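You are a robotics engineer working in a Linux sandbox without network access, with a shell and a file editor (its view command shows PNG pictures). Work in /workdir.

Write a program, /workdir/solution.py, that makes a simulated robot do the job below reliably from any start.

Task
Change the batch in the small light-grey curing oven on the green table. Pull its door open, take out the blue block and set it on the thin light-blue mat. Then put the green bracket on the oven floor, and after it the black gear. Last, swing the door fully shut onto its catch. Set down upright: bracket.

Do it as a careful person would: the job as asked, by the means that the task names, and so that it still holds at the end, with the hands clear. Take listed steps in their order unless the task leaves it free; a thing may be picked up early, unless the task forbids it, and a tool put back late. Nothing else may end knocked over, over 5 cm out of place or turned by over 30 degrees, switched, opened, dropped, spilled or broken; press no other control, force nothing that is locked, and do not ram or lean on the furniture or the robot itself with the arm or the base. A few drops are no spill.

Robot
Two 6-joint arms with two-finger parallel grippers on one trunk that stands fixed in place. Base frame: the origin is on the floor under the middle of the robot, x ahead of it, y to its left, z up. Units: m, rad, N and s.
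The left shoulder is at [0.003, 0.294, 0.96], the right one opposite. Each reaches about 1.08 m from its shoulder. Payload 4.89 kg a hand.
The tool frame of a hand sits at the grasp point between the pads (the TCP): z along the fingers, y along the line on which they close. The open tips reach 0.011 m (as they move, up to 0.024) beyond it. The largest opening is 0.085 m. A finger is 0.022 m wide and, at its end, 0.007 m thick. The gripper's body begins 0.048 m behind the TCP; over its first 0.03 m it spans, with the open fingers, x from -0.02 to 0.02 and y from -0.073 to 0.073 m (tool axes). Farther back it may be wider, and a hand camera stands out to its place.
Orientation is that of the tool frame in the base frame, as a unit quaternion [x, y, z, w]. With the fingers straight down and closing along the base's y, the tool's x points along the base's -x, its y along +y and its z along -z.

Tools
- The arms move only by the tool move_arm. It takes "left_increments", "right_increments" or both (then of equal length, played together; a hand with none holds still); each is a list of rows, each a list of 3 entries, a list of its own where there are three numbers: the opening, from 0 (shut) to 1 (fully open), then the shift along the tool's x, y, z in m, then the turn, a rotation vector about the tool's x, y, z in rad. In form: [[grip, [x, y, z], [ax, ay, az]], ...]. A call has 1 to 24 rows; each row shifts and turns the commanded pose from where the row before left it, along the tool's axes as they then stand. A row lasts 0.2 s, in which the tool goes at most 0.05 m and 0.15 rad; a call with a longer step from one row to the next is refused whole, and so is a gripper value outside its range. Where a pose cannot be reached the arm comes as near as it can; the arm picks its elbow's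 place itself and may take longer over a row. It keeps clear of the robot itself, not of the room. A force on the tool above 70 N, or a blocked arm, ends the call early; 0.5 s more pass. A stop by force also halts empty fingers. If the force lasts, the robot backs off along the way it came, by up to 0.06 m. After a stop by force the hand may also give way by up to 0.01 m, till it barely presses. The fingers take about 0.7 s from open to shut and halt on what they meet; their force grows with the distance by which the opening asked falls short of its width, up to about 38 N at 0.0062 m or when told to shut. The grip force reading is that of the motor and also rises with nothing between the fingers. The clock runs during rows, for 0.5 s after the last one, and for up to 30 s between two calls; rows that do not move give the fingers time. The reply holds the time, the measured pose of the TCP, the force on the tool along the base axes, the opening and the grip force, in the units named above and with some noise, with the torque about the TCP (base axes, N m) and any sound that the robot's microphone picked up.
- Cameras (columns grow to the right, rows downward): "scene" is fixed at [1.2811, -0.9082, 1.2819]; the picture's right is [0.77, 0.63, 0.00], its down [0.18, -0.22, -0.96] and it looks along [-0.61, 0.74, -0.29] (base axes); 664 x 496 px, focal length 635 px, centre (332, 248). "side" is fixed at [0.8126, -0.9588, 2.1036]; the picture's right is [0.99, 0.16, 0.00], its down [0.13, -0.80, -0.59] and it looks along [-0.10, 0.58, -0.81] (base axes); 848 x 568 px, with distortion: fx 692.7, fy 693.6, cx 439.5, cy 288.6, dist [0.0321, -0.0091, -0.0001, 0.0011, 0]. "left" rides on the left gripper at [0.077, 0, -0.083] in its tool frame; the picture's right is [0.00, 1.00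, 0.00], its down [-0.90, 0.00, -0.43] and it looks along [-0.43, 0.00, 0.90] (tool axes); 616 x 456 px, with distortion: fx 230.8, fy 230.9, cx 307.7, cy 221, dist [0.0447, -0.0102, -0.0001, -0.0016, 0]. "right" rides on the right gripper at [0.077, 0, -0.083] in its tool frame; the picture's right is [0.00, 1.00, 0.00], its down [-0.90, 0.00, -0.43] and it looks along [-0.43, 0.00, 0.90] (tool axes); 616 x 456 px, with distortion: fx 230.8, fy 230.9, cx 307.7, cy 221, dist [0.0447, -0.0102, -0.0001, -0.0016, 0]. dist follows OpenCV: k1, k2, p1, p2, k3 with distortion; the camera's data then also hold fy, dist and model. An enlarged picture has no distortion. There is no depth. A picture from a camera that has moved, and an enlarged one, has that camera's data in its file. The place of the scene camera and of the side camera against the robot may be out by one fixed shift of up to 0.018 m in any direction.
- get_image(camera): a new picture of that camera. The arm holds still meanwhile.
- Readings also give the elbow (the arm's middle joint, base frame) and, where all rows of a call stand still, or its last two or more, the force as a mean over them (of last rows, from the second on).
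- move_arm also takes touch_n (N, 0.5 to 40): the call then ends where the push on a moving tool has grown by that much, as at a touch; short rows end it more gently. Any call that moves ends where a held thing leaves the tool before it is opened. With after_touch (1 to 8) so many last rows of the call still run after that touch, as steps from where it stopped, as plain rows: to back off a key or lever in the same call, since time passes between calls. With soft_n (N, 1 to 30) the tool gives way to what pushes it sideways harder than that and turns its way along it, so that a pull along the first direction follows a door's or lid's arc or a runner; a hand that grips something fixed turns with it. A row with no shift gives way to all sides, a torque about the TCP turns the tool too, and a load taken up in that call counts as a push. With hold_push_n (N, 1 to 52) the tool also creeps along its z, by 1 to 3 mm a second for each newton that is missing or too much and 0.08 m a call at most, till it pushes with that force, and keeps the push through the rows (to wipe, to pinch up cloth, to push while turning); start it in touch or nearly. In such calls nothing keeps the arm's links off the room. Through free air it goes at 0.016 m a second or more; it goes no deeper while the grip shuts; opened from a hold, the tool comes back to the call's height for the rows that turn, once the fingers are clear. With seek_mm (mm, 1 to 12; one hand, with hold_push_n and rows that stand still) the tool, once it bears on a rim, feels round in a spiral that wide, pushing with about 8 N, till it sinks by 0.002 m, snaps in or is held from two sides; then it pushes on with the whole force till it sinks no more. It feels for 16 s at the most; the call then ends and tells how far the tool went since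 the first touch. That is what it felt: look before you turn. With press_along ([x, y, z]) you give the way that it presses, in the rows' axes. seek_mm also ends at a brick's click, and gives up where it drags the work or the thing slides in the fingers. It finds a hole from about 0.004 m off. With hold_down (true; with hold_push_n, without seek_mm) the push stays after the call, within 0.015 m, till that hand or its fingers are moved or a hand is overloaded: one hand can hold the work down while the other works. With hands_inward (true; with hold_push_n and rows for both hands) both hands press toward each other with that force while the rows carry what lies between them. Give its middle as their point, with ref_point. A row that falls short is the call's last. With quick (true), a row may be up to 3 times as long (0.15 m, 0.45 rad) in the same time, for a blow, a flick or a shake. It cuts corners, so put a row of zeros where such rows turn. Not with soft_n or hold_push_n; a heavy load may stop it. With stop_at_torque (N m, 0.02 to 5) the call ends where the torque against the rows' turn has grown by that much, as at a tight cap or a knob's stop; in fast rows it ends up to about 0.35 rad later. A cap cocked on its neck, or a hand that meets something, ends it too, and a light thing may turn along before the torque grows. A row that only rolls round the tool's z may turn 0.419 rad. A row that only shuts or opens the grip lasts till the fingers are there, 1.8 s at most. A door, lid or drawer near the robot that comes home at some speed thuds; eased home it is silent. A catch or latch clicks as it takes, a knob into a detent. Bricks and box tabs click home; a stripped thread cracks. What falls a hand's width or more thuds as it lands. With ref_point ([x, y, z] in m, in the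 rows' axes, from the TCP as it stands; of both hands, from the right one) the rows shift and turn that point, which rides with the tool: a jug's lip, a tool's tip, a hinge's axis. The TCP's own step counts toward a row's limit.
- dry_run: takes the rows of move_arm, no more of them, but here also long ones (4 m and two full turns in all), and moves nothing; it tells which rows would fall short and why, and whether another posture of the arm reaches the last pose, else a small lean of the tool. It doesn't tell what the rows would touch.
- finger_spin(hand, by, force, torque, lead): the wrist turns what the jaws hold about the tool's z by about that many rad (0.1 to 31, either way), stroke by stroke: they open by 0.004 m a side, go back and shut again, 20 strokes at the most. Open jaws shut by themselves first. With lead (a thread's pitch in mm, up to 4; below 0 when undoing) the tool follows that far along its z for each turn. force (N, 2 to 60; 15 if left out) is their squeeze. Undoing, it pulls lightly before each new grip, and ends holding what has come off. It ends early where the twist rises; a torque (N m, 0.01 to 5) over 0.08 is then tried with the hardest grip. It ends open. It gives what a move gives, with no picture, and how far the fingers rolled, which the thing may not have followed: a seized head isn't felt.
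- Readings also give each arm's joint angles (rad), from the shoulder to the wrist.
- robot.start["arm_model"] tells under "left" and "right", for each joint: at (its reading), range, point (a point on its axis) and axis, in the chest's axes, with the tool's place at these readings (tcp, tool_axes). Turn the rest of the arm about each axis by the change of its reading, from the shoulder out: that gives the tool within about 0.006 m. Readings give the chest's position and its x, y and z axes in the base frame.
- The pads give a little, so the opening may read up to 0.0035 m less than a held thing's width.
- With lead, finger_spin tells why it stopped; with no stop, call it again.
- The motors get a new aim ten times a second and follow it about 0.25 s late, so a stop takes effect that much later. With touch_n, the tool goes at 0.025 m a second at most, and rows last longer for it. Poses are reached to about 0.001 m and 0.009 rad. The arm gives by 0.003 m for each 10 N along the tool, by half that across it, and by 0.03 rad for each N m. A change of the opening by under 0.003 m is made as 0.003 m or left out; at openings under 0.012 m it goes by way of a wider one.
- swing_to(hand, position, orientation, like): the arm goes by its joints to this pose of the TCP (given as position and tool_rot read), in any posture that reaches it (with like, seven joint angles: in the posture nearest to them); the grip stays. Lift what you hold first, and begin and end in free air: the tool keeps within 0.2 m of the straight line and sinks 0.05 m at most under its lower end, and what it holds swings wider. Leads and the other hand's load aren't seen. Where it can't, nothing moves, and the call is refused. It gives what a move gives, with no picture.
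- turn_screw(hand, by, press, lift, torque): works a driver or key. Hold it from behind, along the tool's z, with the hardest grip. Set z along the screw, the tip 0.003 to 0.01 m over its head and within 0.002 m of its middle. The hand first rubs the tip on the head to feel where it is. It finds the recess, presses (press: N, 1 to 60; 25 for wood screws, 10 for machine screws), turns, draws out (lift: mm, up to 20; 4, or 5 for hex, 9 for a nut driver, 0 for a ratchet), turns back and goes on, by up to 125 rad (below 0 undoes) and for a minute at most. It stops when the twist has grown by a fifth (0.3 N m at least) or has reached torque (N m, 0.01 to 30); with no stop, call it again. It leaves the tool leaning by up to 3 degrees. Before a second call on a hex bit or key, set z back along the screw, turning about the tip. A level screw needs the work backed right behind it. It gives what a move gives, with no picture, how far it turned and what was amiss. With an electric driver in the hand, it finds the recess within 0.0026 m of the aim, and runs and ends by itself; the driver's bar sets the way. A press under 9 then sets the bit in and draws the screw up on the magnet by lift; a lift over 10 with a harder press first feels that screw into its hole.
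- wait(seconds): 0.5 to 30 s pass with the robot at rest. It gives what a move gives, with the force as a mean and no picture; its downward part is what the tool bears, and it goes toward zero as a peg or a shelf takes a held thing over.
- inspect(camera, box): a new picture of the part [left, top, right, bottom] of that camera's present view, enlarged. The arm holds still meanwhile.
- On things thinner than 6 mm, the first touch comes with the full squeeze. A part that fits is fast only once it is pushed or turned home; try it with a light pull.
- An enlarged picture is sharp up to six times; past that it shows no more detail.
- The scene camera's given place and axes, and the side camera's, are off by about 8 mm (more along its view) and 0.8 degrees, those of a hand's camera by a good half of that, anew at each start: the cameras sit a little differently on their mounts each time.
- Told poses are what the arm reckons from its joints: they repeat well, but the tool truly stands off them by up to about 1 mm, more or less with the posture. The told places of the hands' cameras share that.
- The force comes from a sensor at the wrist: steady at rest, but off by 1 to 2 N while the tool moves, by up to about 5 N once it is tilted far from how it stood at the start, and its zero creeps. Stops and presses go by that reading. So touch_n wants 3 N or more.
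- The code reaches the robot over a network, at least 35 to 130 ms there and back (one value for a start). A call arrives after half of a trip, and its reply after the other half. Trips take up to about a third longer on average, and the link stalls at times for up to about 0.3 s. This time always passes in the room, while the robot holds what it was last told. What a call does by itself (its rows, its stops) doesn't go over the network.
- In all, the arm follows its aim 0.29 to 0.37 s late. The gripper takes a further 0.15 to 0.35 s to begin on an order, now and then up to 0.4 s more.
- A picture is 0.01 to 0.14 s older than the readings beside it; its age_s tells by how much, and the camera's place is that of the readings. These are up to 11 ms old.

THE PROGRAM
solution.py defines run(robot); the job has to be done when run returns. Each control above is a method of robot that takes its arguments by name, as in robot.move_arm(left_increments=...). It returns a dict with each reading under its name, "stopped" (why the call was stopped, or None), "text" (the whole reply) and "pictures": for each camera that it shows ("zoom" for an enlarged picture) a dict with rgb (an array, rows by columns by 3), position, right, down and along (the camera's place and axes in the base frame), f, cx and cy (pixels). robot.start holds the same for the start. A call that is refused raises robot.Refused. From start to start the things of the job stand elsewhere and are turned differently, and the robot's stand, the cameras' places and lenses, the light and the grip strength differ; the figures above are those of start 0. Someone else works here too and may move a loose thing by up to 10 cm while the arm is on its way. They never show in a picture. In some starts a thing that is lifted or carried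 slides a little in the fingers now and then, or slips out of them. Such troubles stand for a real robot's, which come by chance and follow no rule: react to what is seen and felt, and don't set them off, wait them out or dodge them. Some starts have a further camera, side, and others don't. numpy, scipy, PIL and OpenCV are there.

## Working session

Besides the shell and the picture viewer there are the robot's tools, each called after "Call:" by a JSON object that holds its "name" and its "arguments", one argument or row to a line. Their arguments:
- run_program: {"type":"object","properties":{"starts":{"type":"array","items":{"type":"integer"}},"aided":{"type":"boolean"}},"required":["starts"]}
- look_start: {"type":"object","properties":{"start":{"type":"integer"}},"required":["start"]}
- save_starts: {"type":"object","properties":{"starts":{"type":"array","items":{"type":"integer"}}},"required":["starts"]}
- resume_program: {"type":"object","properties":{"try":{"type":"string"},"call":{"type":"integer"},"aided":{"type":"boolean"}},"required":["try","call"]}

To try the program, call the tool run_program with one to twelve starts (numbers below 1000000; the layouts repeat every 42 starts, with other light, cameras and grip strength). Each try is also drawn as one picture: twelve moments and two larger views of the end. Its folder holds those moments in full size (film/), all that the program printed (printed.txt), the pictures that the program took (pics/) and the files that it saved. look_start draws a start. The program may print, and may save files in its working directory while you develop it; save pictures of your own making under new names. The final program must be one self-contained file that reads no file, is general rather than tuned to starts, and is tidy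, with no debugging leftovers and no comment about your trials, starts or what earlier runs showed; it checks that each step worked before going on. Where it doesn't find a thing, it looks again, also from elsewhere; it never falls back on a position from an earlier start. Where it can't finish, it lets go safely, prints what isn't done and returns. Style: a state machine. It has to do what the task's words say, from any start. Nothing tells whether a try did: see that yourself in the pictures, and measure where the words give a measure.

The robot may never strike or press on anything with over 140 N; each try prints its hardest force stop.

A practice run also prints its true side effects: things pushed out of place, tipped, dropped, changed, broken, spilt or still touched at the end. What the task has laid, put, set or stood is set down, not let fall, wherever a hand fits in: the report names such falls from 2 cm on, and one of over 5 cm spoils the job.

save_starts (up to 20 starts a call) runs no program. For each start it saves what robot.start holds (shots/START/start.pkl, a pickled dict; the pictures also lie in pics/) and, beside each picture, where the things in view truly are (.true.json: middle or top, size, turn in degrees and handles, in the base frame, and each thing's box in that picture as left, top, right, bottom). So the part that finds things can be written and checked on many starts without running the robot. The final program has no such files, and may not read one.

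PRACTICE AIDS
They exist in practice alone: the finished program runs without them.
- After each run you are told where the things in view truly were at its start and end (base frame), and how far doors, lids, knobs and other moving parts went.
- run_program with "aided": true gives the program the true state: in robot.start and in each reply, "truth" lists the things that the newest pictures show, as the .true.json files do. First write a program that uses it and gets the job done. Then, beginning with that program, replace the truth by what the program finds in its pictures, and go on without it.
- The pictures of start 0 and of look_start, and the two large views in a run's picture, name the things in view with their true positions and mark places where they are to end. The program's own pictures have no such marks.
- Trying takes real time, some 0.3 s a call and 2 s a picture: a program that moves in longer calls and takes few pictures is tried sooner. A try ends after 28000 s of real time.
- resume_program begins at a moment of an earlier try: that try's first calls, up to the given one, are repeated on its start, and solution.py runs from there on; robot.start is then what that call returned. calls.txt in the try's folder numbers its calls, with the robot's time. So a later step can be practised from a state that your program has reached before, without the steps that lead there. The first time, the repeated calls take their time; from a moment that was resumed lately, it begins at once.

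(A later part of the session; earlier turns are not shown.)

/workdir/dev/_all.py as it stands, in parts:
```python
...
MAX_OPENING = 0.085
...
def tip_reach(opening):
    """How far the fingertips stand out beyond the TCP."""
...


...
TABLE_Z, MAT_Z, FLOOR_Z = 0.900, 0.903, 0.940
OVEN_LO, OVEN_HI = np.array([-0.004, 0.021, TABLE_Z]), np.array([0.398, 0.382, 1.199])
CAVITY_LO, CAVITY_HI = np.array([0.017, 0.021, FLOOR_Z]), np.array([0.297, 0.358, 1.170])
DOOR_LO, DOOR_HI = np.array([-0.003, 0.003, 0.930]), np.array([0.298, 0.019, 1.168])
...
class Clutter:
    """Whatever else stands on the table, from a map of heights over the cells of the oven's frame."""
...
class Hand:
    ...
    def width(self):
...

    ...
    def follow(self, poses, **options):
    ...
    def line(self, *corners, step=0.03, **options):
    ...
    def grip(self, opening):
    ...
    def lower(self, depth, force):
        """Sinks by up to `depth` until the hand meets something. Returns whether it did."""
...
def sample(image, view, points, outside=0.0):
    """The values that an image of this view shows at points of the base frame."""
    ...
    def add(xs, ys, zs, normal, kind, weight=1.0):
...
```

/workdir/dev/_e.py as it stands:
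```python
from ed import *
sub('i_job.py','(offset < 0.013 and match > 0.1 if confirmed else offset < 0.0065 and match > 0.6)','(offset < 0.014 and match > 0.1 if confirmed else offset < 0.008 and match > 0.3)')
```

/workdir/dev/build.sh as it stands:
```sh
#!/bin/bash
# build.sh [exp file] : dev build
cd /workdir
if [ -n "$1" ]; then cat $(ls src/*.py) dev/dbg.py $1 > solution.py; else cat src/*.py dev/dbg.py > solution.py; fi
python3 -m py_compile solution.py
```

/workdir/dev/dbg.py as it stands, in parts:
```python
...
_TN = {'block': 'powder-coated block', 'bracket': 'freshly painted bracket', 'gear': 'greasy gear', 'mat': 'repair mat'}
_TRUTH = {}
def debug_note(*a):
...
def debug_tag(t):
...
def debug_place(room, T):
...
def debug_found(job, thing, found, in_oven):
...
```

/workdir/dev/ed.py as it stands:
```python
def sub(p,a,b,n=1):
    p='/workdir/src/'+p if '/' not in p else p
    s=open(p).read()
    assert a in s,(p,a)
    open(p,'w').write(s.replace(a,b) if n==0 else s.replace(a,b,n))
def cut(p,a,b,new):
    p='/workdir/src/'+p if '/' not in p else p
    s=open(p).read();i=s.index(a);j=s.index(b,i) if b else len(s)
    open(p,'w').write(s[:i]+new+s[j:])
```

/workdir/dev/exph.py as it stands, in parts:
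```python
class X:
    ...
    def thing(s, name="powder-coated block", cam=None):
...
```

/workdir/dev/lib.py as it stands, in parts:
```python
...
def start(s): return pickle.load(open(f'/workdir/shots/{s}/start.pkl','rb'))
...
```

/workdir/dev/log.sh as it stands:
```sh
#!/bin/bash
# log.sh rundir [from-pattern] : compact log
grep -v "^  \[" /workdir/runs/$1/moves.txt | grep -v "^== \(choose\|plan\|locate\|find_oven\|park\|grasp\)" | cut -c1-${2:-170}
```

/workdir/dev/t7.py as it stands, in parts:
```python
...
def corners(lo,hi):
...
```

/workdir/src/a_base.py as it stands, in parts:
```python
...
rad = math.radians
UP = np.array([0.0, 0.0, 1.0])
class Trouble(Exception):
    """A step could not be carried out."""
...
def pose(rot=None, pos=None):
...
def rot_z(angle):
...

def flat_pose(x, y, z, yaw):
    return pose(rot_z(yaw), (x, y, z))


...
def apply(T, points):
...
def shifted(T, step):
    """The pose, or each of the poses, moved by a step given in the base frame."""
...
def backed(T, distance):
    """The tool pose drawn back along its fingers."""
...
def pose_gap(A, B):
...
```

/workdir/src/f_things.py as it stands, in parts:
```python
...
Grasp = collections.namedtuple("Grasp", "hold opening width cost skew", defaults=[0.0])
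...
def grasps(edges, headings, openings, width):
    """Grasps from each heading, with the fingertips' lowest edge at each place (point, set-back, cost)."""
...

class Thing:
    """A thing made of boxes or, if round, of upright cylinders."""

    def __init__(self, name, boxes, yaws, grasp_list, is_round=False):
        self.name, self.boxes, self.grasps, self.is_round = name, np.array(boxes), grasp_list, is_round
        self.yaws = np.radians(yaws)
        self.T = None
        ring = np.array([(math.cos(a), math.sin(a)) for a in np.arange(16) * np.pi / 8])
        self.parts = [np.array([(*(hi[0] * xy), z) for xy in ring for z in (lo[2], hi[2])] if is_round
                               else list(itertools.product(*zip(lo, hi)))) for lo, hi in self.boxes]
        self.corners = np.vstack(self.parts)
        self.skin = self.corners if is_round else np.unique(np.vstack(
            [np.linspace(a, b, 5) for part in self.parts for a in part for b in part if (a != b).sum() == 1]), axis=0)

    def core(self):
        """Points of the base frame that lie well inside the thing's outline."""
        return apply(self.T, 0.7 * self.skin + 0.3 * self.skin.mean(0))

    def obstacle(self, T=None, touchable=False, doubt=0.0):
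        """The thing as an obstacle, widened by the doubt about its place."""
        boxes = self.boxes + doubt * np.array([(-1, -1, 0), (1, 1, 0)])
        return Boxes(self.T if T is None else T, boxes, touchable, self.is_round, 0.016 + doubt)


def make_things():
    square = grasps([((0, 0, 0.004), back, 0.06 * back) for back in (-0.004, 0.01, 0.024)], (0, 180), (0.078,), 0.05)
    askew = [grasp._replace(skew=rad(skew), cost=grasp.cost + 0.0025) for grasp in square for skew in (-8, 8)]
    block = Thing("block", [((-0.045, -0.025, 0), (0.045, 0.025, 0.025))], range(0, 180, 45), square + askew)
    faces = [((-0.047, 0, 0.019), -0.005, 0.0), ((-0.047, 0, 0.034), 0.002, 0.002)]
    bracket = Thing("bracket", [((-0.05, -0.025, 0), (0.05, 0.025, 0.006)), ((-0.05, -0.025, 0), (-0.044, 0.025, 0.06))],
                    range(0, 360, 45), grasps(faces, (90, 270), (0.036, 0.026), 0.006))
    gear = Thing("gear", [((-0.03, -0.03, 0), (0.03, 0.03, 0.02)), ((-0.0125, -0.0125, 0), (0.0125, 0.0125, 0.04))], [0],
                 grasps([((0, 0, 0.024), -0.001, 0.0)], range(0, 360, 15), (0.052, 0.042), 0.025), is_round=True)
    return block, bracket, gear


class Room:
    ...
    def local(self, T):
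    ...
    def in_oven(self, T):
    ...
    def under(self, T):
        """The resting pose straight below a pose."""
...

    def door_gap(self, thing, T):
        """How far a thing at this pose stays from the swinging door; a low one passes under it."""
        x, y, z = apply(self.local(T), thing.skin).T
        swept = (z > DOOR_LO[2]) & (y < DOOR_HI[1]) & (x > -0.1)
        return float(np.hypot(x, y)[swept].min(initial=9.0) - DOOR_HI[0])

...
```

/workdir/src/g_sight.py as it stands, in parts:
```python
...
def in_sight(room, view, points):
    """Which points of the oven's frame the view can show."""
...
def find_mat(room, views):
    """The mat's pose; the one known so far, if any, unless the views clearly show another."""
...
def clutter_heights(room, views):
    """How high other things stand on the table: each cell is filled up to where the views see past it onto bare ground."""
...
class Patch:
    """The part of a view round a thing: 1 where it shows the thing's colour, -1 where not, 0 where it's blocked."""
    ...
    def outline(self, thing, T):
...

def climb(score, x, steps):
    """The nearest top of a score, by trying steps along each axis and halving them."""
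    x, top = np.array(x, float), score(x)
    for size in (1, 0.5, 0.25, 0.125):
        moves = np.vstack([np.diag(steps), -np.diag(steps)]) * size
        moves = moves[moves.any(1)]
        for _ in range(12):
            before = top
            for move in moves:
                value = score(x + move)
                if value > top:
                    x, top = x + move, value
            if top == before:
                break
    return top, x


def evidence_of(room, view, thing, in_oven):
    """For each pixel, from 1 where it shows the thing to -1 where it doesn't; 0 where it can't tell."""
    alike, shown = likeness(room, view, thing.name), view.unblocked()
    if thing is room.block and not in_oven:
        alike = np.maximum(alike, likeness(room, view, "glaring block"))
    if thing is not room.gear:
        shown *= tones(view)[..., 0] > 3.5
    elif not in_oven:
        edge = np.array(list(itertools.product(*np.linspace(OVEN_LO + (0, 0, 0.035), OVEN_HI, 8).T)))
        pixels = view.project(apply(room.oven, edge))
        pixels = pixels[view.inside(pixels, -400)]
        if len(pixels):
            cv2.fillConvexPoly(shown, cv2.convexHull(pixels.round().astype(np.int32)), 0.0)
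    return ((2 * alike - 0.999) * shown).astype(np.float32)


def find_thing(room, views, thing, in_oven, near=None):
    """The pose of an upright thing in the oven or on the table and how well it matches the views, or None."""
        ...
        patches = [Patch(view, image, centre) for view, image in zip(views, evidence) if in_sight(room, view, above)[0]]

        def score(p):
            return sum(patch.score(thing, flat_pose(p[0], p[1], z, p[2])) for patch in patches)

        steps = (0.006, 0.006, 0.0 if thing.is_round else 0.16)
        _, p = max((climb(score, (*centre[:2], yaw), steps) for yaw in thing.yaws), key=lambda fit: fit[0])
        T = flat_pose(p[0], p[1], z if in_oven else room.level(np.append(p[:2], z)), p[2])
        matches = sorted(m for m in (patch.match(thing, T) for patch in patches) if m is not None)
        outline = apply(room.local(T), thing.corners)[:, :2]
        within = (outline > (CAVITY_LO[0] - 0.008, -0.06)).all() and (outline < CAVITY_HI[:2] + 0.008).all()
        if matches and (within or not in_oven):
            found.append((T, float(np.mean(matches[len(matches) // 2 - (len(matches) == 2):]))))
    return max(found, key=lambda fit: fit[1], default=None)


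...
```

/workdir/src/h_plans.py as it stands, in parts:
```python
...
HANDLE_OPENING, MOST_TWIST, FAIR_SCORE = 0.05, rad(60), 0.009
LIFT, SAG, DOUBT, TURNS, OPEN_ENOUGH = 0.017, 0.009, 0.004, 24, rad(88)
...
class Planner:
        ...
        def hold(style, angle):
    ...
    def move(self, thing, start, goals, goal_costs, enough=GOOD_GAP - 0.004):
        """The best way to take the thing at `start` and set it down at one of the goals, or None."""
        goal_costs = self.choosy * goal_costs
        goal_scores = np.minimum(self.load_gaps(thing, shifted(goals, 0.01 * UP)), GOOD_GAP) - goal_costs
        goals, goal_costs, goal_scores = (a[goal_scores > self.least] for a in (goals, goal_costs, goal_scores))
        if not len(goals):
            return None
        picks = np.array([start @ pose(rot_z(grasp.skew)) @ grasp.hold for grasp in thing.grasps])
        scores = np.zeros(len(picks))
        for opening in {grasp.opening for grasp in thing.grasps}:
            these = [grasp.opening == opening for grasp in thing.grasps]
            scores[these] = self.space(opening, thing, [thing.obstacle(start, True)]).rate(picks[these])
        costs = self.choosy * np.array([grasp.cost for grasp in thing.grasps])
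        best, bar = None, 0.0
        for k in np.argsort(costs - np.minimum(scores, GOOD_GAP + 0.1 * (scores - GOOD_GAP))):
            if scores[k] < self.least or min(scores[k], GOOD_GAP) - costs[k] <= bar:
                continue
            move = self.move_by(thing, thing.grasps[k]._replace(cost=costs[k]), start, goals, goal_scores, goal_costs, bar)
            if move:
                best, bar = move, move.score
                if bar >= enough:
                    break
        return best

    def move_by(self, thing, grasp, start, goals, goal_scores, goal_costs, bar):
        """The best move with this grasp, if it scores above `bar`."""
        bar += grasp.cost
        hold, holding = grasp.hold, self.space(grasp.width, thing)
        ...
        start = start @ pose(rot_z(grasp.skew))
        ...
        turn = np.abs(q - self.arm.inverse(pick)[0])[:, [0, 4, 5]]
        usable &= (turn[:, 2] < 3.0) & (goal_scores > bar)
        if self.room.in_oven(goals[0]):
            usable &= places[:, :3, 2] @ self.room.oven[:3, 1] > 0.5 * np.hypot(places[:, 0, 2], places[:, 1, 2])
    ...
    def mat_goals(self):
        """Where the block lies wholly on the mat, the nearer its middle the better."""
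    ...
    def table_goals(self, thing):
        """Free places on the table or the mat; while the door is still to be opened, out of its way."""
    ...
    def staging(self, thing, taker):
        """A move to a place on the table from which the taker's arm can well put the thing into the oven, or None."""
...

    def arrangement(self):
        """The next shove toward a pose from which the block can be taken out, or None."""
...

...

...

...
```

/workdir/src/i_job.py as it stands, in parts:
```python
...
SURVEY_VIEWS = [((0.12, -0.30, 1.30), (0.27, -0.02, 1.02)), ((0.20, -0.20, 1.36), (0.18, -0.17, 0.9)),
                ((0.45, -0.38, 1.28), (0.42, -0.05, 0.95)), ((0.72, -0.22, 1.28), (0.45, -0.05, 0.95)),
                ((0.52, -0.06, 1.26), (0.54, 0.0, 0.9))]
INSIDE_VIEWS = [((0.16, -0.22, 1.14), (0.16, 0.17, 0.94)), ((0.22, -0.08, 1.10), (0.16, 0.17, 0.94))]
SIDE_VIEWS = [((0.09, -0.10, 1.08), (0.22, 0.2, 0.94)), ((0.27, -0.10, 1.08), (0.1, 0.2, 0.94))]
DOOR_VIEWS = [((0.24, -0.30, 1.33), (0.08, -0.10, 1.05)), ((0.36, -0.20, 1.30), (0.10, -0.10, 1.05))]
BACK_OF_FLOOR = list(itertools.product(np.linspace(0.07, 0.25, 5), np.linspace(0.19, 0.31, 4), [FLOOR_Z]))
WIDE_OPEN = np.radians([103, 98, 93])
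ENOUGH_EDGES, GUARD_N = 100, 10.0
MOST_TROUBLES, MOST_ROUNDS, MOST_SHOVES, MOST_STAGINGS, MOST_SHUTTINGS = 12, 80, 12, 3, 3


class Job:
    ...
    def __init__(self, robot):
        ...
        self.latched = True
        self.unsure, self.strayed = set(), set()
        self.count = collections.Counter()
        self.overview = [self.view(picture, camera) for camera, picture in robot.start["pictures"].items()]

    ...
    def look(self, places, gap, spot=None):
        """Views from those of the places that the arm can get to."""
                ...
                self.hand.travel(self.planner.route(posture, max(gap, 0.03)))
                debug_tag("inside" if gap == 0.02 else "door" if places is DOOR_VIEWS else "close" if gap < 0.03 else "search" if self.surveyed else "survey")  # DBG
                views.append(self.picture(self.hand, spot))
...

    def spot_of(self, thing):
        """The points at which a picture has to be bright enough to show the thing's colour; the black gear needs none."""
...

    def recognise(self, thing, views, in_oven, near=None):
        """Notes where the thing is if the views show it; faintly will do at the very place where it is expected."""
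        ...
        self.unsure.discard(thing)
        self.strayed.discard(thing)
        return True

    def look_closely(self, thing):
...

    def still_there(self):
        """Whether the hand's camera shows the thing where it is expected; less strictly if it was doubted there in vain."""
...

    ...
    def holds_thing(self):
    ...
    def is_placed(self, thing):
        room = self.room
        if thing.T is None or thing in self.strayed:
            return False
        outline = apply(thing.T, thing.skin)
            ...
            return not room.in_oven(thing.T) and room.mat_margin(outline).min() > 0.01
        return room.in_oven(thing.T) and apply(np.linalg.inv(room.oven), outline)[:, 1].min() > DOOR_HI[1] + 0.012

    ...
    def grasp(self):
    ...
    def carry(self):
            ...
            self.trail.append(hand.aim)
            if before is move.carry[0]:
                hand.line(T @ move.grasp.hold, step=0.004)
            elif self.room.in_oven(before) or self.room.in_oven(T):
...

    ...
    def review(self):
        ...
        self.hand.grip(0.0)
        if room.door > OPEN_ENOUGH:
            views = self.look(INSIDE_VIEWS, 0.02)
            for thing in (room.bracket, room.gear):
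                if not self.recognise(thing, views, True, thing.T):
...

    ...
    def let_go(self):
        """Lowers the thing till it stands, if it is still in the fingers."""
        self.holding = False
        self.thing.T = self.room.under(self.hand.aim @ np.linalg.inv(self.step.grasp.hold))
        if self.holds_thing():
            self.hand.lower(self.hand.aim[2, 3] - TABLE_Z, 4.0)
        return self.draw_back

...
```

```bash
cd /workdir/dev; cp -r ../src src_v3; python3 - <<'E'
from ed import *
# things
sub('f_things.py','''class Thing:
    """A thing made of boxes or, if round, of upright cylinders."""

    def __init__(self, name, boxes, yaws, grasp_list, is_round=False):
        self.name, self.boxes, self.grasps, self.is_round = name, np.array(boxes), grasp_list, is_round
        self.yaws = np.radians(yaws)
        self.T = None
''','''def pinches(point, closing, opening, width):
    """Grasps from all round the line on which the jaws close, with the fingertips a little past the point."""
    first = turned_onto((0, 1, 0), closing)
    turns = [first @ Rotation.from_euler("YZ", (angle, roll), degrees=True).as_matrix()
             for angle in range(0, 360, 15) for roll in (0, 180)]
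    return [Grasp(backed(pose(R, point), tip_reach(width) - 0.008), opening, width, 0.002) for R in turns]


class Thing:
    """A thing made of boxes or, if round, of upright cylinders."""

    def __init__(self, name, boxes, yaws, grasp_list, pinch_list, is_round=False):
        self.name, self.boxes, self.is_round = name, np.array(boxes), is_round
        self.grasps, self.pinches = grasp_list, pinch_list
        self.yaws = np.radians(yaws)
        self.T = None
''')
sub('f_things.py','''
    def core(self):
        """Points of the base frame that lie well inside the thing's outline."""
        return apply(self.T, 0.7 * self.skin + 0.3 * self.skin.mean(0))
''','''        self.middle = self.skin.mean(0)

    def sides(self):
        """The thing's poses when it lies on a long side, with its middle over the origin."""
        angles = np.radians(range(0, 360, 45) if self.is_round else (90, 270))
        turns = [turned_onto(rot_z(angle)[0], UP) for angle in angles]
        return [pose(R, (*-(R @ self.middle)[:2], -(self.corners @ R[2]).min())) for R in turns]

    def core(self):
        """Points of the base frame that lie well inside the thing's outline."""
        return apply(self.T, 0.7 * self.skin + 0.3 * self.middle)
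''')
cut('f_things.py','    block = Thing("block"','    return block, bracket, gear','''    block = Thing("block", [((-0.045, -0.025, 0), (0.045, 0.025, 0.025))], range(0, 180, 45), square + askew,
                  pinches((0, 0, 0.017), (0, 1, 0), 0.082, 0.05) + pinches((0, 0, 0.0125), UP, 0.06, 0.025))
    faces = [((-0.047, 0, 0.019), -0.005, 0.0), ((-0.047, 0, 0.034), 0.002, 0.002)]
    bracket = Thing("bracket", [((-0.05, -0.025, 0), (0.05, 0.025, 0.006)), ((-0.05, -0.025, 0), (-0.044, 0.025, 0.06))],
                    range(0, 360, 45), grasps(faces, (90, 270), (0.036, 0.026), 0.006),
                    pinches((-0.047, 0, 0.036), (1, 0, 0), 0.036, 0.006) + pinches((0.015, 0, 0.003), UP, 0.036, 0.006))
    gear = Thing("gear", [((-0.03, -0.03, 0), (0.03, 0.03, 0.02)), ((-0.0125, -0.0125, 0), (0.0125, 0.0125, 0.04))], [0],
                 grasps([((0, 0, 0.024), -0.001, 0.0)], range(0, 360, 15), (0.052, 0.042), 0.025),
                 sum((pinches((0, 0, 0.016), rot_z(rad(angle))[0], MAX_OPENING, 0.059) for angle in range(0, 180, 15)), []),
                 is_round=True)
''')
sub('f_things.py','''    def door_gap(self''','''    def stands(self, T):
        """Whether a thing at this pose stands upright on the table, the mat or the oven's floor."""
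        return bool(T[2, 2] > 0.999 and abs(T[2, 3] - self.under(T)[2, 3]) < 0.004)

    def door_gap(self''')
sub('a_base.py','''def flat_pose(''','''def turned_onto(a, b):
    """The least turn that takes one direction onto another."""
    return Rotation.align_vectors([b], [a])[0].as_matrix()


def flat_pose(''')
# sight
sub('g_sight.py','''    elif not in_oven:
        edge = np.array(list(itertools.product(*np.linspace(OVEN_LO + (0, 0, 0.035), OVEN_HI, 8).T)))
''','''    else:
        dark = ((CAVITY_HI[0], OVEN_LO[1], 0.935), (OVEN_HI[0], OVEN_LO[1], OVEN_HI[2])) if in_oven else (OVEN_LO + 0.035 * UP, OVEN_HI)
        edge = np.array(list(itertools.product(*np.linspace(*dark, 8).T)))
''')
sub('g_sight.py','''        matches = sorted(m for m in (patch.match(thing, T) for patch in patches) if m is not None)
''','''        match = joint_match(patches, thing, T)
''')
sub('g_sight.py','''        if matches and (within or not in_oven):
            found.append((T, float(np.mean(matches[len(matches) // 2 - (len(matches) == 2):]))))
    return max(found, key=lambda fit: fit[1], default=None)
''','''        if match is not None and (within or not in_oven):
            found.append((T, match))
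    return max(found, key=lambda fit: fit[1], default=None)


def coloured_spots(room, views, evidence, near):
    """The middles of the two largest lumps of space round a place that the views agree to show in a thing's colour."""
    cells = np.moveaxis(np.mgrid[-22:23, -22:23, 0.5:20], 0, -1) * 0.006 + (*room.local(near)[:2, 3], TABLE_Z)
    votes = np.array([sample(image, view, apply(room.oven, cells)) * in_sight(room, view, cells) for view, image in zip(views, evidence)])
    lumps, count = ndimage.label(ndimage.uniform_filter(np.minimum(votes, 1.5 * votes).sum(0), 2) > 1.3)
    sizes = np.bincount(lumps.ravel(), minlength=count + 1)[1:]
    return [apply(room.oven, cells[lumps == k + 1].mean(0)) for k in np.argsort(-sizes)[:2] if sizes[k] > max(20, 0.2 * sizes.max())]


def find_lying(room, views, thing, near):
    """The pose of a thing that lies anyhow round a place and how well it matches the views, or None."""
    x, y, _ = room.local(near)[:3, 3]
    evidence = [evidence_of(room, view, thing, x < CAVITY_HI[0] + 0.03 and y > -0.07) for view in views]
    turns = np.vstack([[rot_z(yaw) for yaw in np.arange(12) * np.pi / 6], Rotation.random(700, random_state=0).as_matrix()])
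    found = []
    for spot in coloured_spots(room, views, evidence, near):
        patches = [Patch(view, image, spot - 0.03 * UP) for view, image in zip(views, evidence)
                   if in_sight(room, view, apply(np.linalg.inv(room.oven), spot)[None])[0]]

        def posed(p, R):
            R = Rotation.from_rotvec(p[3:]).as_matrix() @ R
            return pose(R, spot + p[:3] - R @ thing.middle)

        def score(T):
            return sum(patch.score(thing, T) for patch in patches)

        first = np.array([score(posed(np.zeros(6), R)) for R in turns])
        fits = []
        for R in turns[np.union1d(np.argsort(-first)[:8], np.argsort(-first[:12])[:2])]:
            top, p = climb(lambda p: score(posed(p, R)), np.zeros(6), [0.006] * 3 + [0.2] * 3)
            fits.append((top, posed(p, R)))
        T = max(fits, key=lambda fit: fit[0])[1]
        if thing is room.block and T[2, 2] < 0:
            T = T @ pose(np.diag([1.0, -1.0, -1.0]), 2 * thing.middle)
        match = joint_match(patches, thing, T)
        if match is not None and len(patches) > 1:
            found.append((T, match))
    return max(found, key=lambda fit: fit[1], default=None)
''')
sub('g_sight.py','''def climb(''','''def joint_match(patches, thing, T):
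    """How well the better half of the patches match a pose; None if none shows enough of it."""
    matches = sorted(m for m in (patch.match(thing, T) for patch in patches) if m is not None)
    return float(np.mean(matches[len(matches) // 2 - (len(matches) == 2):])) if matches else None


def climb(''')
# plans
sub('h_plans.py','''        picks = np.array([start @ pose(rot_z(grasp.skew)) @ grasp.hold for grasp in thing.grasps])
        scores = np.zeros(len(picks))
        for opening in {grasp.opening for grasp in thing.grasps}:
            these = [grasp.opening == opening for grasp in thing.grasps]
''','''        choice = thing.grasps if self.room.stands(start) else thing.grasps + thing.pinches
        ups = np.unique(goals[:, 2, :3].round(3), axis=0)
        choice = [grasp for grasp in choice if (ups @ grasp.hold[:3, 2]).min() < -0.2]
        picks = np.array([start @ pose(rot_z(grasp.skew)) @ grasp.hold for grasp in choice])
        scores = np.zeros(len(picks))
        for opening in {grasp.opening for grasp in choice}:
            these = [grasp.opening == opening for grasp in choice]
''')
sub('h_plans.py','for grasp in thing.grasps])\n        best, bar','for grasp in choice])\n        best, bar')
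sub('h_plans.py','self.move_by(thing, thing.grasps[k]','self.move_by(thing, choice[k]')
sub('h_plans.py','''        usable &= (turn[:, 2] < 3.0) & (goal_scores > bar)
''','''        usable &= (turn[:, 2] < 3.0) & (goal_scores > bar) & (places[:, 2, 2] < -0.2)
''')
sub('h_plans.py','''    def arrangement(self):''','''    def righting(self, thing):
        """A move that sets a fallen thing upright or, failing that, onto a side; or None."""
        if thing is self.room.block:
            goals, costs = self.mat_goals()
            move = self.move(thing, thing.T, goals, costs, FAIR_SCORE)
        else:
            goals, costs = self.table_goals(thing)
            move = self.staging(thing, self)
        sides = [side for side in thing.sides() if side[2, :3] @ thing.T[2, :3] < 0.8]
        if move or not sides:
            return move
        costs = costs + 0.02 * np.linalg.norm(goals[:, :2, 3] - thing.T[:2, 3], axis=1)
        best = np.argsort(costs, kind="stable")[:12 * TURNS:2]
        return self.move(thing, thing.T, (goals[best, None] @ sides).reshape(-1, 4, 4),
                         np.repeat(costs[best] - costs.min(), len(sides)), FAIR_SCORE)

    def arrangement(self):''')
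sub('h_plans.py','''            if room.door > OPEN_ENOUGH:
                step = self.move(thing, thing.T, *goals)
''','''            if not room.stands(thing.T):
                step, may_prepare = self.righting(thing), False
            elif room.door > OPEN_ENOUGH:
                step = self.move(thing, thing.T, *goals)
''')
# job
sub('i_job.py','''DOOR_VIEWS =''','''ROUND_ABOUT = [(0.0, -0.10, 0.23), (0.15, -0.10, 0.16), (0.03, -0.21, 0.14), (-0.11, -0.13, 0.17)]
DOOR_VIEWS =''')
sub('i_job.py','''        self.unsure, self.strayed = set(), set()
''','''        self.unsure, self.strayed, self.dropped = set(), set(), set()
''')
sub('i_job.py','''debug_tag("inside" if gap == 0.02''','''debug_tag("round" if len(places) == 4 and gap < 0.03 else "inside" if gap == 0.02''')
cut('i_job.py','    def recognise(','    def still_there(','''    def note(self, thing, T):
        thing.T = T
        self.unsure.discard(thing)
        self.strayed.discard(thing)
        return True

    def recognise(self, thing, views, in_oven, near=None):
        """Notes where the thing stands if the views show it; faintly will do at the very place where it is expected."""
        found = find_thing(self.room, views, thing, in_oven, near) if views else None
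        found = debug_found(self, thing, found, in_oven)  # DBG
        if found is None:
            return False
        T, match = found
        expected = near is not None and thing not in self.strayed and pose_gap(T, near)[0] < 0.015
        return match >= (0.3 if expected else 0.5 if in_oven else 0.62) and self.note(thing, T)

    def look_closely(self, thing):
        """Looks for the thing standing round its last place, and anew at what lies about it."""
        room = self.room
        if room.in_oven(thing.T):
            return self.recognise(thing, self.look(INSIDE_VIEWS, 0.02, self.spot_of(thing)), True, thing.T)
        at = room.local(thing.T)[:3, 3]
        views = self.look([(at + offset, at) for offset in ((0.0, -0.05, 0.27), (0.09, -0.13, 0.24))], 0.025)
        if views and thing is room.block:
            room.mat = find_mat(room, views)
        if not self.recognise(thing, views, False, thing.T):
            return False
        if self.surveyed and thing is not room.block:
            room.clutter = Clutter(room.oven, np.minimum(room.clutter.heights, clutter_heights(room, views)))
        return True

    def examine(self, thing):
        """Looks for the thing from several sides of its last place, however it may lie there."""
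        room = self.room
        at = apply(room.local(thing.T), thing.middle)
        deep = room.in_oven(thing.T) and at[1] > 0.08
        places = INSIDE_VIEWS + SIDE_VIEWS if deep else [(at + offset, at) for offset in ROUND_ABOUT]
        views = self.look(places, 0.022, self.spot_of(thing))
        found = find_lying(room, views, thing, thing.T) if views else None
        debug_lying(self, thing, found)  # DBG
        if found is None or found[1] < 0.55:
            return False
        T, below = found[0], room.under(found[0])
        if T[2, 2] > math.cos(rad(12)) and abs(T[2, 3] - below[2, 3]) < 0.009:
            return self.recognise(thing, views, room.in_oven(below), below) or self.note(thing, below)
        return self.note(thing, T)

    def look_at(self, thing):
        if thing in self.strayed or not self.room.stands(thing.T):
            return self.examine(thing)
        return self.look_closely(thing) or self.examine(thing)

    def seek(self, thing):
        """Looks for the thing at its last place, then in the oven and over the whole table. Tells whether it is found."""
        room, last = self.room, thing.T
        if last is not None and self.look_at(thing):
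            return True
        searches = [(INSIDE_VIEWS, 0.02, None), (INSIDE_VIEWS[1:] + SIDE_VIEWS, 0.02, apply(room.oven, BACK_OF_FLOOR))]
        for places, gap, spot in searches * int(room.door > OPEN_ENOUGH) + [(SURVEY_VIEWS[1:], 0.04, None)]:
            views = self.look(places, gap, spot)
            found = find_thing(room, views, thing, places[0] in INSIDE_VIEWS) if views else None
            found = debug_found(self, thing, found, places[0] in INSIDE_VIEWS)  # DBG
            if found and found[1] > 0.35:
                thing.T = found[0]
                if found[1] < 0.5:
                    self.strayed.add(thing)
                if self.look_at(thing):
                    return True
        thing.T = last
        self.unsure.add(thing)
        return False

''')
sub('i_job.py','''        if thing.T is None or thing in self.strayed:
            return False''','''        if thing.T is None or thing in self.strayed | self.dropped:
            return False''')
sub('i_job.py','''        return room.in_oven(thing.T) and apply(np.linalg.inv(room.oven), outline)[:, 1].min() > DOOR_HI[1] + 0.012''','''        inside = apply(np.linalg.inv(room.oven), outline)[:, 1].min() > DOOR_HI[1] + 0.012
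        return inside and room.in_oven(thing.T) and room.stands(thing.T)''')
sub('i_job.py','''        self.strayed.discard(thing)
        hand.line(*move.way_out[1:]''','''        self.strayed.discard(thing)
        self.dropped.discard(thing)
        hand.line(*move.way_out[1:]''')
sub('i_job.py','''        self.holding = False
        self.thing.T = self.room.under(self.hand.aim @ np.linalg.inv(self.step.grasp.hold))
        if self.holds_thing():
            self.hand.lower(self.hand.aim[2, 3] - TABLE_Z, 4.0)
''','''        held = self.hand.aim @ np.linalg.inv(self.step.grasp.hold)
        self.holding, self.thing.T = False, self.room.under(held)
        if self.hand.width() > 0.003:
            self.hand.lower(self.hand.aim[2, 3] - TABLE_Z, 4.0)
        elif held[2, 3] - self.thing.T[2, 3] > 0.025:
            self.dropped.add(self.thing)
''')
sub('i_job.py','MOST_SHUTTINGS = 12, 80, 12, 3, 3','MOST_SHUTTINGS = 12, 80, 12, 6, 3')
sub('i_job.py','''            if before is move.carry[0]:
                hand.line''','''            debug_drop(self, before, T)  # DBG
            if before is move.carry[0]:
                hand.line''')
E
cat >> dbg.py <<'E'


def debug_lying(job, thing, found):
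    t = _TRUTH.get(_TN[thing.name])
    s = None
    if found:
        T = found[0]
        P = apply(T, thing.corners)
        c = apply(T, (thing.corners.min(0) + thing.corners.max(0)) / 2)
        s = f"{debug_place(job.room, T)} tilt {math.degrees(math.acos(np.clip(T[2, 2], -1, 1))):.0f} z {P[:, 2].min():.3f}..{P[:, 2].max():.3f} q={found[1]:.2f}"
        if t:
            s += f" err {((c - t['centre']) * 1000).round()}"
    debug_note("lying", thing.name, s, t and f"TRUE tilt {t['tilt']} z {t['foot_top_z']}", f"[{job.robot._n}]")


def debug_drop(job, before, T):
    pass
E
cat > exp_drop.py <<'E'


_DROPS = collections.Counter()
_RNG = []


def debug_drop(job, before, T):
    """opens the fingers as the thing crosses the sill"""
    if not _RNG:
        _RNG.append(np.random.default_rng(int(job.robot.start["pictures"]["scene"]["rgb"].sum()) % 100000))
    rng, th, room, hand = _RNG[0], job.thing, job.room, job.hand
    if _DROPS[th.name] >= 1 or room.in_oven(before) == room.in_oven(T):
        return
    _DROPS[th.name] += 1
    com = {"block": (0, 0, 0), "bracket": (-0.0165, 0, 0), "gear": (0, 0, 0)}[th.name]
    y = 0.021 - rng.uniform(0.001, {"block": 0.035, "bracket": 0.035, "gear": 0.022}[th.name])
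    a, b = (apply(room.local(X), com)[1] for X in (before, T))
    at = shifted(before, (T[:3, 3] - before[:3, 3]) * (y - a) / (b - a))
    hand.line(at @ job.step.grasp.hold, step=0.02)
    debug_note("DROP", th.name, debug_place(room, at), round(y, 3))
    hand.grip(min(hand.width() + 0.02, MAX_OPENING))
    hand.follow([hand.aim] * 3)
    hand.grip(0.0)
    raise Trouble("test drop")
E
./build.sh dev/exp_drop.py; python3 - <<'E'
from lib import *
b,k,g=make_things()
for t in (b,k,g): print(t.name,len(t.grasps),len(t.pinches),t.middle.round(4),[s.round(3)[:3,3] for s in t.sides()][:2]); print(t.pinches[6].hold.round(3), t.pinches[-1].hold[:3,1].round(2))
E
```

```text
block 324 96 [-0.     -0.      0.0121] [array([ 0.   , -0.012,  0.025]), array([0.   , 0.012, 0.025])]
[[ 0.707  0.     0.707 -0.009]
 [ 0.     1.     0.     0.   ]
 [-0.707  0.     0.707  0.008]
 [ 0.     0.     0.     1.   ]] [-0. -0. -1.]
bracket 144 96 [-0.0192  0.      0.016 ] [array([ 0.019, -0.016,  0.025]), array([0.019, 0.016, 0.025])]
[[ 0.     1.     0.    -0.047]
 [-0.707  0.    -0.707  0.012]
 [-0.707  0.     0.707  0.024]
 [ 0.     0.     0.     1.   ]] [-0. -0. -1.]
gear 864 576 [-0.    -0.     0.015] [array([0.015, 0.   , 0.03 ]), array([ 0.011, -0.011,  0.03 ])]
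[[ 0.     1.     0.    -0.   ]
 [-0.707  0.    -0.707  0.008]
 [-0.707  0.     0.707  0.008]
 [ 0.     0.     0.     1.   ]] [ 0.97  0.26 -0.  ]
```

```bash
cd /workdir/dev; python3 - <<'E'
from ed import *
cut('i_job.py','            views = self.look(places, gap, spot)\n            found = find_thing','        thing.T = last','''            views, in_oven = self.look(places, gap, spot), places[0] in INSIDE_VIEWS
            found = find_thing(room, views, thing, in_oven) if views else None
            found = debug_found(self, thing, found, in_oven)  # DBG
            if found and found[1] > FAINT:
                thing.T = found[0]
                if self.look_at(thing) if found[1] > CLEAR[in_oven] else self.examine(thing):
                    return True
''')
sub('i_job.py','match >= (0.3 if expected else 0.5 if in_oven else 0.62) and','match > (FAINT if expected else CLEAR[in_oven]) and')
sub('i_job.py','ENOUGH_EDGES, GUARD_N = 100, 10.0\n','''ENOUGH_EDGES, GUARD_N = 100, 10.0
FAINT, CLEAR = 0.3, {False: 0.62, True: 0.5}
''')
E
./build.sh dev/exp_drop.py
```

```text
(no output)
```

Call:
{"name": "run_program", "arguments": {
  "starts": [1,2,3],
  "aided": true
}}

```text
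start 1: the program ran to its end; ended at 308 s after 177 calls; force stops 0; side effects: none; picture: runs/030_start1/film.png
truly, at the start (base frame, m): curing oven door middle [0.786, 0.104, 1.049], turned to 0.0 degrees (shut 0.0, open 105.0); repair mat middle [0.646, -0.021, 0.901], turned 48.0 degrees; freshly painted bracket middle [0.795, -0.231, 0.93], turned 57.0 degrees; greasy gear middle [0.847, -0.34, 0.92], turned 148.0 degrees; strap buckle middle [0.605, 0.036, 0.909], turned 56.0 degrees
truly, at the end (base frame, m): curing oven door middle [0.553, 0.114, 1.049], turned to 102.1 degrees (shut 0.0, open 105.0); powder-coated block middle [0.73, 0.123, 0.912], turned 136.0 degrees; repair mat middle [0.646, -0.021, 0.901], turned 48.0 degrees; freshly painted bracket middle [0.795, -0.231, 0.93], turned 57.0 degrees; floor of the curing oven top [0.898, 0.205, 0.94], turned -45.0 degrees; greasy gear middle [0.847, -0.34, 0.92], turned 148.0 degrees
truly, parts that move: curing oven door turns from 0 (shut) to 105 (open) degrees: 0 at the start, 0 to 102.1 on the way, 102.1 at the end; curing oven dial turns from 0 (shut) to 270 (open) degrees: -0 at the start, -0 to -0 on the way, -0 at the end; glue gun switch turns from 0 (shut) to 50 (open) degrees: -0 at the start, -0 to -0 on the way, -0 at the end; glue gun trigger slides from 0 (shut) to 3 (open) mm: -0 at the start, -0 to -0 on the way, -0 at the end; assembly table left top drawer slides from 0 (shut) to 383 (open) mm: 0 at the start, 0 to 0 on the way, 0 at the end; glue stick slides from 0 (shut) to 45 (open) mm: 0 at the start, 0 to 0 on the way, 0 at the end; assembly table left second drawer slides from 0 (shut) to 383 (open) mm: 0 at the start, 0 to 0 on the way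, 0 at the end; assembly table left third drawer slides from 0 (shut) to 383 (open) mm: 0 at the start, 0 to 0 on the way, 0 at the end
Trouble: test drop
Trouble: neither arm can take the block
Trouble: neither arm can take the block
Trouble: neither arm can take the block
Trouble: neither arm can take the block
Trouble: neither arm can take the block
Trouble: neither arm can take the block
Trouble: neither arm can take the block
Trouble: neither arm can take the block
Trouble: neither arm can take the block
Trouble: neither arm can take the block
Trouble: neither arm can take the block
Trouble: neither arm can take the block
Not done: the block isn't on the mat; the bracket isn't in the oven; the gear isn't in the oven; the door isn't known to be shut on its catch.

start 2: the program ran to its end; ended at 753 s after 424 calls; force stops 0; side effects: none; picture: runs/030_start2/film.png
truly, at the start (base frame, m): curing oven door middle [0.609, -0.002, 1.049], turned to 0.0 degrees (shut 0.0, open 105.0); powder-coated block middle [0.801, 0.176, 0.952], turned -94.0 degrees; repair mat middle [0.448, -0.109, 0.901], turned 135.0 degrees; freshly painted bracket middle [0.678, -0.369, 0.93], turned 17.0 degrees; greasy gear middle [0.849, -0.183, 0.922], turned 45.0 degrees; strap buckle middle [0.389, -0.147, 0.909], turned 143.0 degrees; curing oven dial middle [0.75, -0.142, 1.03], turned to -0.0 degrees (shut 0.0, open 270.0); wooden box corner middle [0.812, -0.289, 0.935], turned -45.0 degrees
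truly, at the end (base frame, m): curing oven door middle [0.609, -0.002, 1.049], turned to 0.0 degrees (shut 0.0, open 105.0); powder-coated block middle [0.464, -0.09, 0.915], turned -90.0 degrees; repair mat middle [0.448, -0.109, 0.901], turned 135.0 degrees; freshly painted bracket middle [0.65, 0.103, 0.97], turned 0.0 degrees; greasy gear middle [0.692, 0.037, 0.96], turned 80.0 degrees; curing oven dial middle [0.75, -0.142, 1.03], turned to -0.0 degrees (shut 0.0, open 270.0); strap buckle middle [0.389, -0.147, 0.909], turned 143.0 degrees
truly, parts that move: curing oven door turns from 0 (shut) to 105 (open) degrees: 0 at the start, 0 to 102.8 on the way, 0 at the end; curing oven dial turns from 0 (shut) to 270 (open) degrees: -0 at the start, -0 to -0 on the way, -0 at the end; glue gun switch turns from 0 (shut) to 50 (open) degrees: -0 at the start, -0 to -0 on the way, -0 at the end; glue gun trigger slides from 0 (shut) to 3 (open) mm: -0 at the start, -0 to -0 on the way, -0 at the end; glue stick slides from 0 (shut) to 45 (open) mm: 0 at the start, 0 to 0 on the way, 0 at the end; assembly table left top drawer slides from 0 (shut) to 383 (open) mm: 0 at the start, 0 to 0 on the way, 0 at the end; assembly table left second drawer slides from 0 (shut) to 383 (open) mm: 0 at the start, 0 to 0 on the way, 0 at the end; assembly table left third drawer slides from 0 (shut) to 383 (open) mm: 0 at the start, 0 to 0 on the way, 0 at the end
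Trouble: test drop
Trouble: stopped in row 1 (right hand): the held thing left the tool; the commanded pose is now the measured one
Trouble: test drop
Trouble: test drop
Done: the block is on the mat, the bracket and the gear are in the oven, and its door is shut.

start 3: the program ran to its end; ended at 899 s after 557 calls; force stops 0; side effects: greasy gear tipped; picture: runs/030_start3/film.png
truly, at the start (base frame, m): curing oven door middle [0.929, 0.318, 1.049], turned to 0.0 degrees (shut 0.0, open 105.0); powder-coated block middle [1.031, 0.293, 0.952], turned 166.0 degrees; repair mat middle [0.743, 0.267, 0.901], turned -171.0 degrees; freshly painted bracket middle [0.713, -0.097, 0.93], turned -172.0 degrees; greasy gear middle [0.664, 0.007, 0.92], turned 35.0 degrees
truly, at the end (base frame, m): curing oven door middle [0.772, 0.49, 1.049], turned to 102.0 degrees (shut 0.0, open 105.0); powder-coated block middle [0.748, 0.293, 0.915], turned -164.0 degrees; repair mat middle [0.742, 0.267, 0.901], turned -171.0 degrees; freshly painted bracket middle [1.032, 0.361, 0.97], turned -45.0 degrees; floor of the curing oven top [1.08, 0.31, 0.94], turned -90.0 degrees; greasy gear middle [0.852, 0.267, 0.926], turned 49.0 degrees; strap buckle middle [0.738, 0.197, 0.909], turned -163.0 degrees; curing oven dial middle [0.93, 0.12, 1.03], turned to -0.0 degrees (shut 0.0, open 270.0); assembly table left top drawer middle [0.81, 0.17, 0.786], slid to 0.0 (shut 0.0, open 0.383); wooden box corner middle [0.87, -0.073, 0.935], turned -90.0 degrees; assembly table left second drawer middle [0.81, 0.17, 0.686], slid to 0.0 (shut 0.0, open 0.383)
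truly, parts that move: curing oven door turns from 0 (shut) to 105 (open) degrees: 0 at the start, 0 to 102 on the way, 102 at the end; curing oven dial turns from 0 (shut) to 270 (open) degrees: -0 at the start, -0 to -0 on the way, -0 at the end; glue gun switch turns from 0 (shut) to 50 (open) degrees: -0 at the start, -0 to -0 on the way, -0 at the end; glue gun trigger slides from 0 (shut) to 3 (open) mm: -0 at the start, -0 to -0 on the way, -0 at the end; assembly table left top drawer slides from 0 (shut) to 383 (open) mm: 0 at the start, 0 to 0 on the way, 0 at the end; glue stick slides from 0 (shut) to 45 (open) mm: 0 at the start, 0 to 0 on the way, 0 at the end; assembly table left second drawer slides from 0 (shut) to 383 (open) mm: 0 at the start, 0 to 0 on the way, 0 at the end; assembly table left third drawer slides from 0 (shut) to 383 (open) mm: 0 at the start, 0 to 0 on the way, 0 at the end
Trouble: test drop
Trouble: test drop
Trouble: test drop
Trouble: neither arm can take the gear
Trouble: the fingers didn't get hold of the gear
Trouble: the fingers didn't get hold of the gear
Trouble: stopped in row 1 (left hand): the held thing left the tool; the commanded pose is now the measured one
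Trouble: the fingers didn't get hold of the gear
Trouble: the fingers didn't get hold of the gear
Trouble: the fingers didn't get hold of the gear
Trouble: the fingers didn't get hold of the gear
Trouble: the fingers didn't get hold of the gear
Trouble: the fingers didn't get hold of the gear
Not done: the gear isn't in the oven; the door isn't known to be shut on its catch.
```

```bash
cd /workdir; for s in 1 2 3; do echo "--- $s"; dev/log.sh 030_start$s | grep -E "^(DROP|lying|plan|TROUBLE|set down|found)" | sed -n '/DROP/,$p' | uniq | head -34 | cut -c1-150; done; grep "==" runs/030_start1/moves.txt | sed -n '/draw_back/,$p' | head -12
```

```text
--- 1
DROP block (0.122,0.011,0.949,138) 0.011
TROUBLE test drop
lying block (0.096,-0.013,0.900,-179) tilt 5 z 0.896..0.928 q=0.97 err [2. 4. 0.] TRUE tilt 0 z [0.9, 0.925] [89]
found block (0.097,-0.013,0.900,-179) q=0.97 err [-0.6  3.3  0. ] -0deg h=0.025
TROUBLE neither arm can take the block
found block (0.097,-0.014,0.900,1) q=0.98 err [ 0.6 -2.2  0. ] -0deg h=0.025
TROUBLE neither arm can take the block
found block (0.097,-0.013,0.900,1) q=0.97 err [ 0.4 -2.6  0. ] -1deg h=0.025
TROUBLE neither arm can take the block
found block (0.096,-0.013,0.900,1) q=0.97 err [ 0.9 -3.1  0. ] -0deg h=0.025
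TROUBLE neither arm can take the block
found block (0.096,-0.014,0.900,-180) q=0.96 err [-1.  2.  0.] 0deg h=0.025
TROUBLE neither arm can take the block
found block (0.097,-0.013,0.900,-178) q=0.97 err [-0.4  2.6  0. ] -1deg h=0.025
TROUBLE neither arm can take the block
found block (0.096,-0.013,0.900,1) q=0.97 err [ 0.9 -3.1  0. ] -1deg h=0.025
TROUBLE neither arm can take the block
found block (0.096,-0.013,0.900,-178) q=0.97 err [-1.4  2.6  0. ] -1deg h=0.025
TROUBLE neither arm can take the block
found block (0.097,-0.013,0.900,1) q=0.79 err [ 0.4 -2.6  0. ] -0deg h=0.025
TROUBLE neither arm can take the block
found block (0.096,-0.013,0.900,-180) q=0.97 err [-1.5  2.6  0. ] 0deg h=0.025
TROUBLE neither arm can take the block
found block (0.096,-0.013,0.900,1) q=0.96 err [ 0.9 -3.1  0. ] -0deg h=0.025
TROUBLE neither arm can take the block
found block (0.096,-0.013,0.900,-180) q=0.97 err [-1.2  2.8  0. ] 0deg h=0.025
TROUBLE neither arm can take the block
--- 2
DROP block (0.133,0.009,0.949,126) 0.009
TROUBLE test drop
TROUBLE stopped in row 1 (right hand): the held thing left the tool; the commanded pose is now the measured one
lying block (0.115,0.005,0.929,-40) tilt 34 z 0.902..0.977 q=1.00 err [-0.  1. -0.] TRUE tilt 33 z [0.903, 0.977] [146]
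plan block 19mm p80u h135 w0.05 z0.960 (0.115,0.005,0.929,-40) -> (0.110,-0.155,0.903,-45)
set down dz -0.0008
found block (0.108,-0.155,0.903,135) q=0.99 err [-0.9 -1.5  0. ] -0deg h=0.025
plan bracket 18mm p24 h135 w0.006 z0.957 (0.457,-0.200,0.900,62) -> (0.107,0.115,0.940,45)
DROP bracket (0.141,0.002,0.957,45) -0.009
TROUBLE test drop
lying bracket (0.142,0.009,0.931,37) tilt 32 z 0.903..0.976 q=0.97 err [2. 1. 0.] TRUE tilt 33 z [0.903, 1.01] [203]
plan bracket 19mm p80u h105 w0.006 z0.957 (0.142,0.009,0.931,37) -> (0.340,-0.210,0.900,15)
set down dz -0.0005
found bracket (0.339,-0.210,0.900,15) q=0.97 err [ 0.3 -1.1  0. ] -0deg h=0.060
plan bracket 18mm p24 h135 w0.006 z0.957 (0.339,-0.210,0.900,15) -> (0.107,0.115,0.940,45)
set down dz 0.0005
found bracket (0.103,0.117,0.940,48) q=0.97 err [-1.3 -4.6  0. ] -3deg h=0.060
plan gear 5mm p70u h135 w0.025 z0.997 (0.447,0.052,0.900,45) -> (0.340,-0.210,0.900,30)
set down dz -0.004
found gear (0.341,-0.211,0.900,45) q=0.92 err [ 0.1 -0.   0. ] -0deg h=0.040
plan gear 17mm p45 h60 w0.025 z0.957 (0.341,-0.211,0.900,45) -> (0.207,0.075,0.940,105)
DROP gear (0.185,0.002,0.957,105) 0.002
TROUBLE test drop
lying gear (0.173,-0.074,0.935,-117) tilt 125 z 0.899..0.959 q=0.95 err [ 0.  3. -2.] TRUE tilt 130 z [0.883, 0.969] [311]
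plan gear 15mm p43u h90 w0.059 z0.952 (0.173,-0.074,0.935,-117) -> (0.296,-0.264,0.930,165)
set down dz 0.0004
lying gear (0.299,-0.272,0.928,164) tilt 89 z 0.898..0.958 q=0.97 err [-0.  0. -2.] TRUE tilt 90 z [0.893, 0.968] [341]
plan gear 19mm p39u h90 w0.025 z0.957 (0.299,-0.272,0.928,164) -> (0.340,-0.250,0.900,135)
set down dz -0.0002
found gear (0.339,-0.252,0.900,45) q=0.93 err [1.6 0.6 0. ] 0deg h=0.040
plan gear 18mm p45 h90 w0.025 z0.957 (0.339,-0.252,0.900,45) -> (0.182,0.095,0.940,15)
set down dz 0.0003
found gear (0.182,0.102,0.940,45) q=0.62 err [-4.  -3.7  0. ] 0deg h=0.040
found bracket (0.103,0.118,0.940,47) q=0.96 err [-2.1 -5.4  0. ] -3deg h=0.060
--- 3
DROP block (0.178,0.008,0.949,110) 0.008
TROUBLE test drop
lying block (0.192,0.034,0.938,110) tilt 1 z 0.938..0.964 q=0.96 err [ 2. -0. -1.] TRUE tilt 0 z [0.94, 0.965] [180]
found block (0.192,0.033,0.940,110) q=0.95 err [-0.6  0.5  0. ] 1deg h=0.025
plan block 19mm p33 h105 w0.05 z0.949 (0.192,0.033,0.940,110) -> (0.175,-0.170,0.903,105)
set down dz 0.0
found block (0.173,-0.168,0.903,104) q=0.59 err [-3.2 -1.   0. ] 2deg h=0.025
plan bracket 11mm p39u h135 w0.006 z0.957 (0.564,-0.207,0.900,-82) -> (0.107,0.115,0.940,45)
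DROP bracket (0.107,0.019,0.957,45) 0.007
TROUBLE test drop
lying bracket (0.109,-0.022,0.921,32) tilt 25 z 0.900..0.957 q=0.99 err [-0.  1.  0.] TRUE tilt 25 z [0.9, 0.996] [236]
plan bracket 1mm p33 h75 w0.006 z0.957 (0.109,-0.022,0.921,32) -> (0.620,-0.210,0.900,-15)
set down dz 0.0008
found bracket (0.619,-0.210,0.900,-16) q=0.96 err [ 0.  -0.7  0. ] 1deg h=0.060
plan bracket 17mm p28 h135 w0.006 z0.957 (0.619,-0.210,0.900,-16) -> (0.107,0.115,0.940,45)
set down dz -0.0003
found bracket (0.103,0.120,0.940,49) q=0.94 err [-2.1 -7.6  0. ] -4deg h=0.060
plan gear 18mm p45 h105 w0.025 z0.957 (0.459,-0.255,0.900,90) -> (0.182,0.095,0.940,120)
DROP gear (0.182,0.001,0.957,120) 0.001
TROUBLE test drop
lying gear (0.214,0.063,1.049,-12) tilt 85 z 1.019..1.081 q=0.23 err [125. -10. 125.] TRUE tilt 130 z [0.881, 0.97] [319]
found gear (0.086,0.199,0.940,90) q=0.25 err [-279.4 -111.9  -59. ] 0deg h=0.089
found gear (0.113,0.207,0.940,90) q=0.14 err [-287.6  -84.8  -59. ] 0deg h=0.089
found gear (0.186,-0.079,0.903,90) q=0.81 err [ -1.5 -11.4 -22. ] 0deg h=0.089
lying gear (0.204,-0.094,0.936,-152) tilt 113 z 0.900..0.963 q=0.92 err [4. 0. 2.] TRUE tilt 130 z [0.881, 0.97] [361]
TROUBLE neither arm can take the gear
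lying gear (0.195,-0.084,0.921,38) tilt 25 z 0.908..0.962 q=0.94 err [-5. -5. 13.] TRUE tilt 130 z [0.881, 0.97] [375]
plan gear 13mm p60u h75 w0.025 z0.957 (0.195,-0.084,0.921,38) -> (0.460,-0.170,0.900,15)
TROUBLE the fingers didn't get hold of the gear
lying gear (0.195,-0.075,0.922,-151) tilt 48 z 0.900..0.958 q=0.93 err [-7. -8. 10.] TRUE tilt 130 z [0.882, 0.97] [399]
plan gear 13mm p80 h90 w0.025 z0.957 (0.195,-0.075,0.922,-151) -> (0.460,-0.170,0.900,180)
TROUBLE the fingers didn't get hold of the gear
TROUBLE stopped in row 1 (left hand): the held thing left the tool; the commanded pose is now the measured one
lying gear (0.204,-0.055,0.923,-104) tilt 59 z 0.898..0.959 q=0.88 err [ -0. -12.   8.] TRUE tilt 130 z [0.883, 0.968] [424]
== draw_back block [76] cpu=10
== choose block [77] cpu=10
== locate block [77] cpu=10
== choose block [89] cpu=11
== plan block [89] cpu=11
== change_hands block [89] cpu=11
== fetch block [90] cpu=12
== draw_back block [90] cpu=12
== change_hands block [90] cpu=12
== choose block [91] cpu=12
== locate block [91] cpu=12
== choose block [97] cpu=12
```

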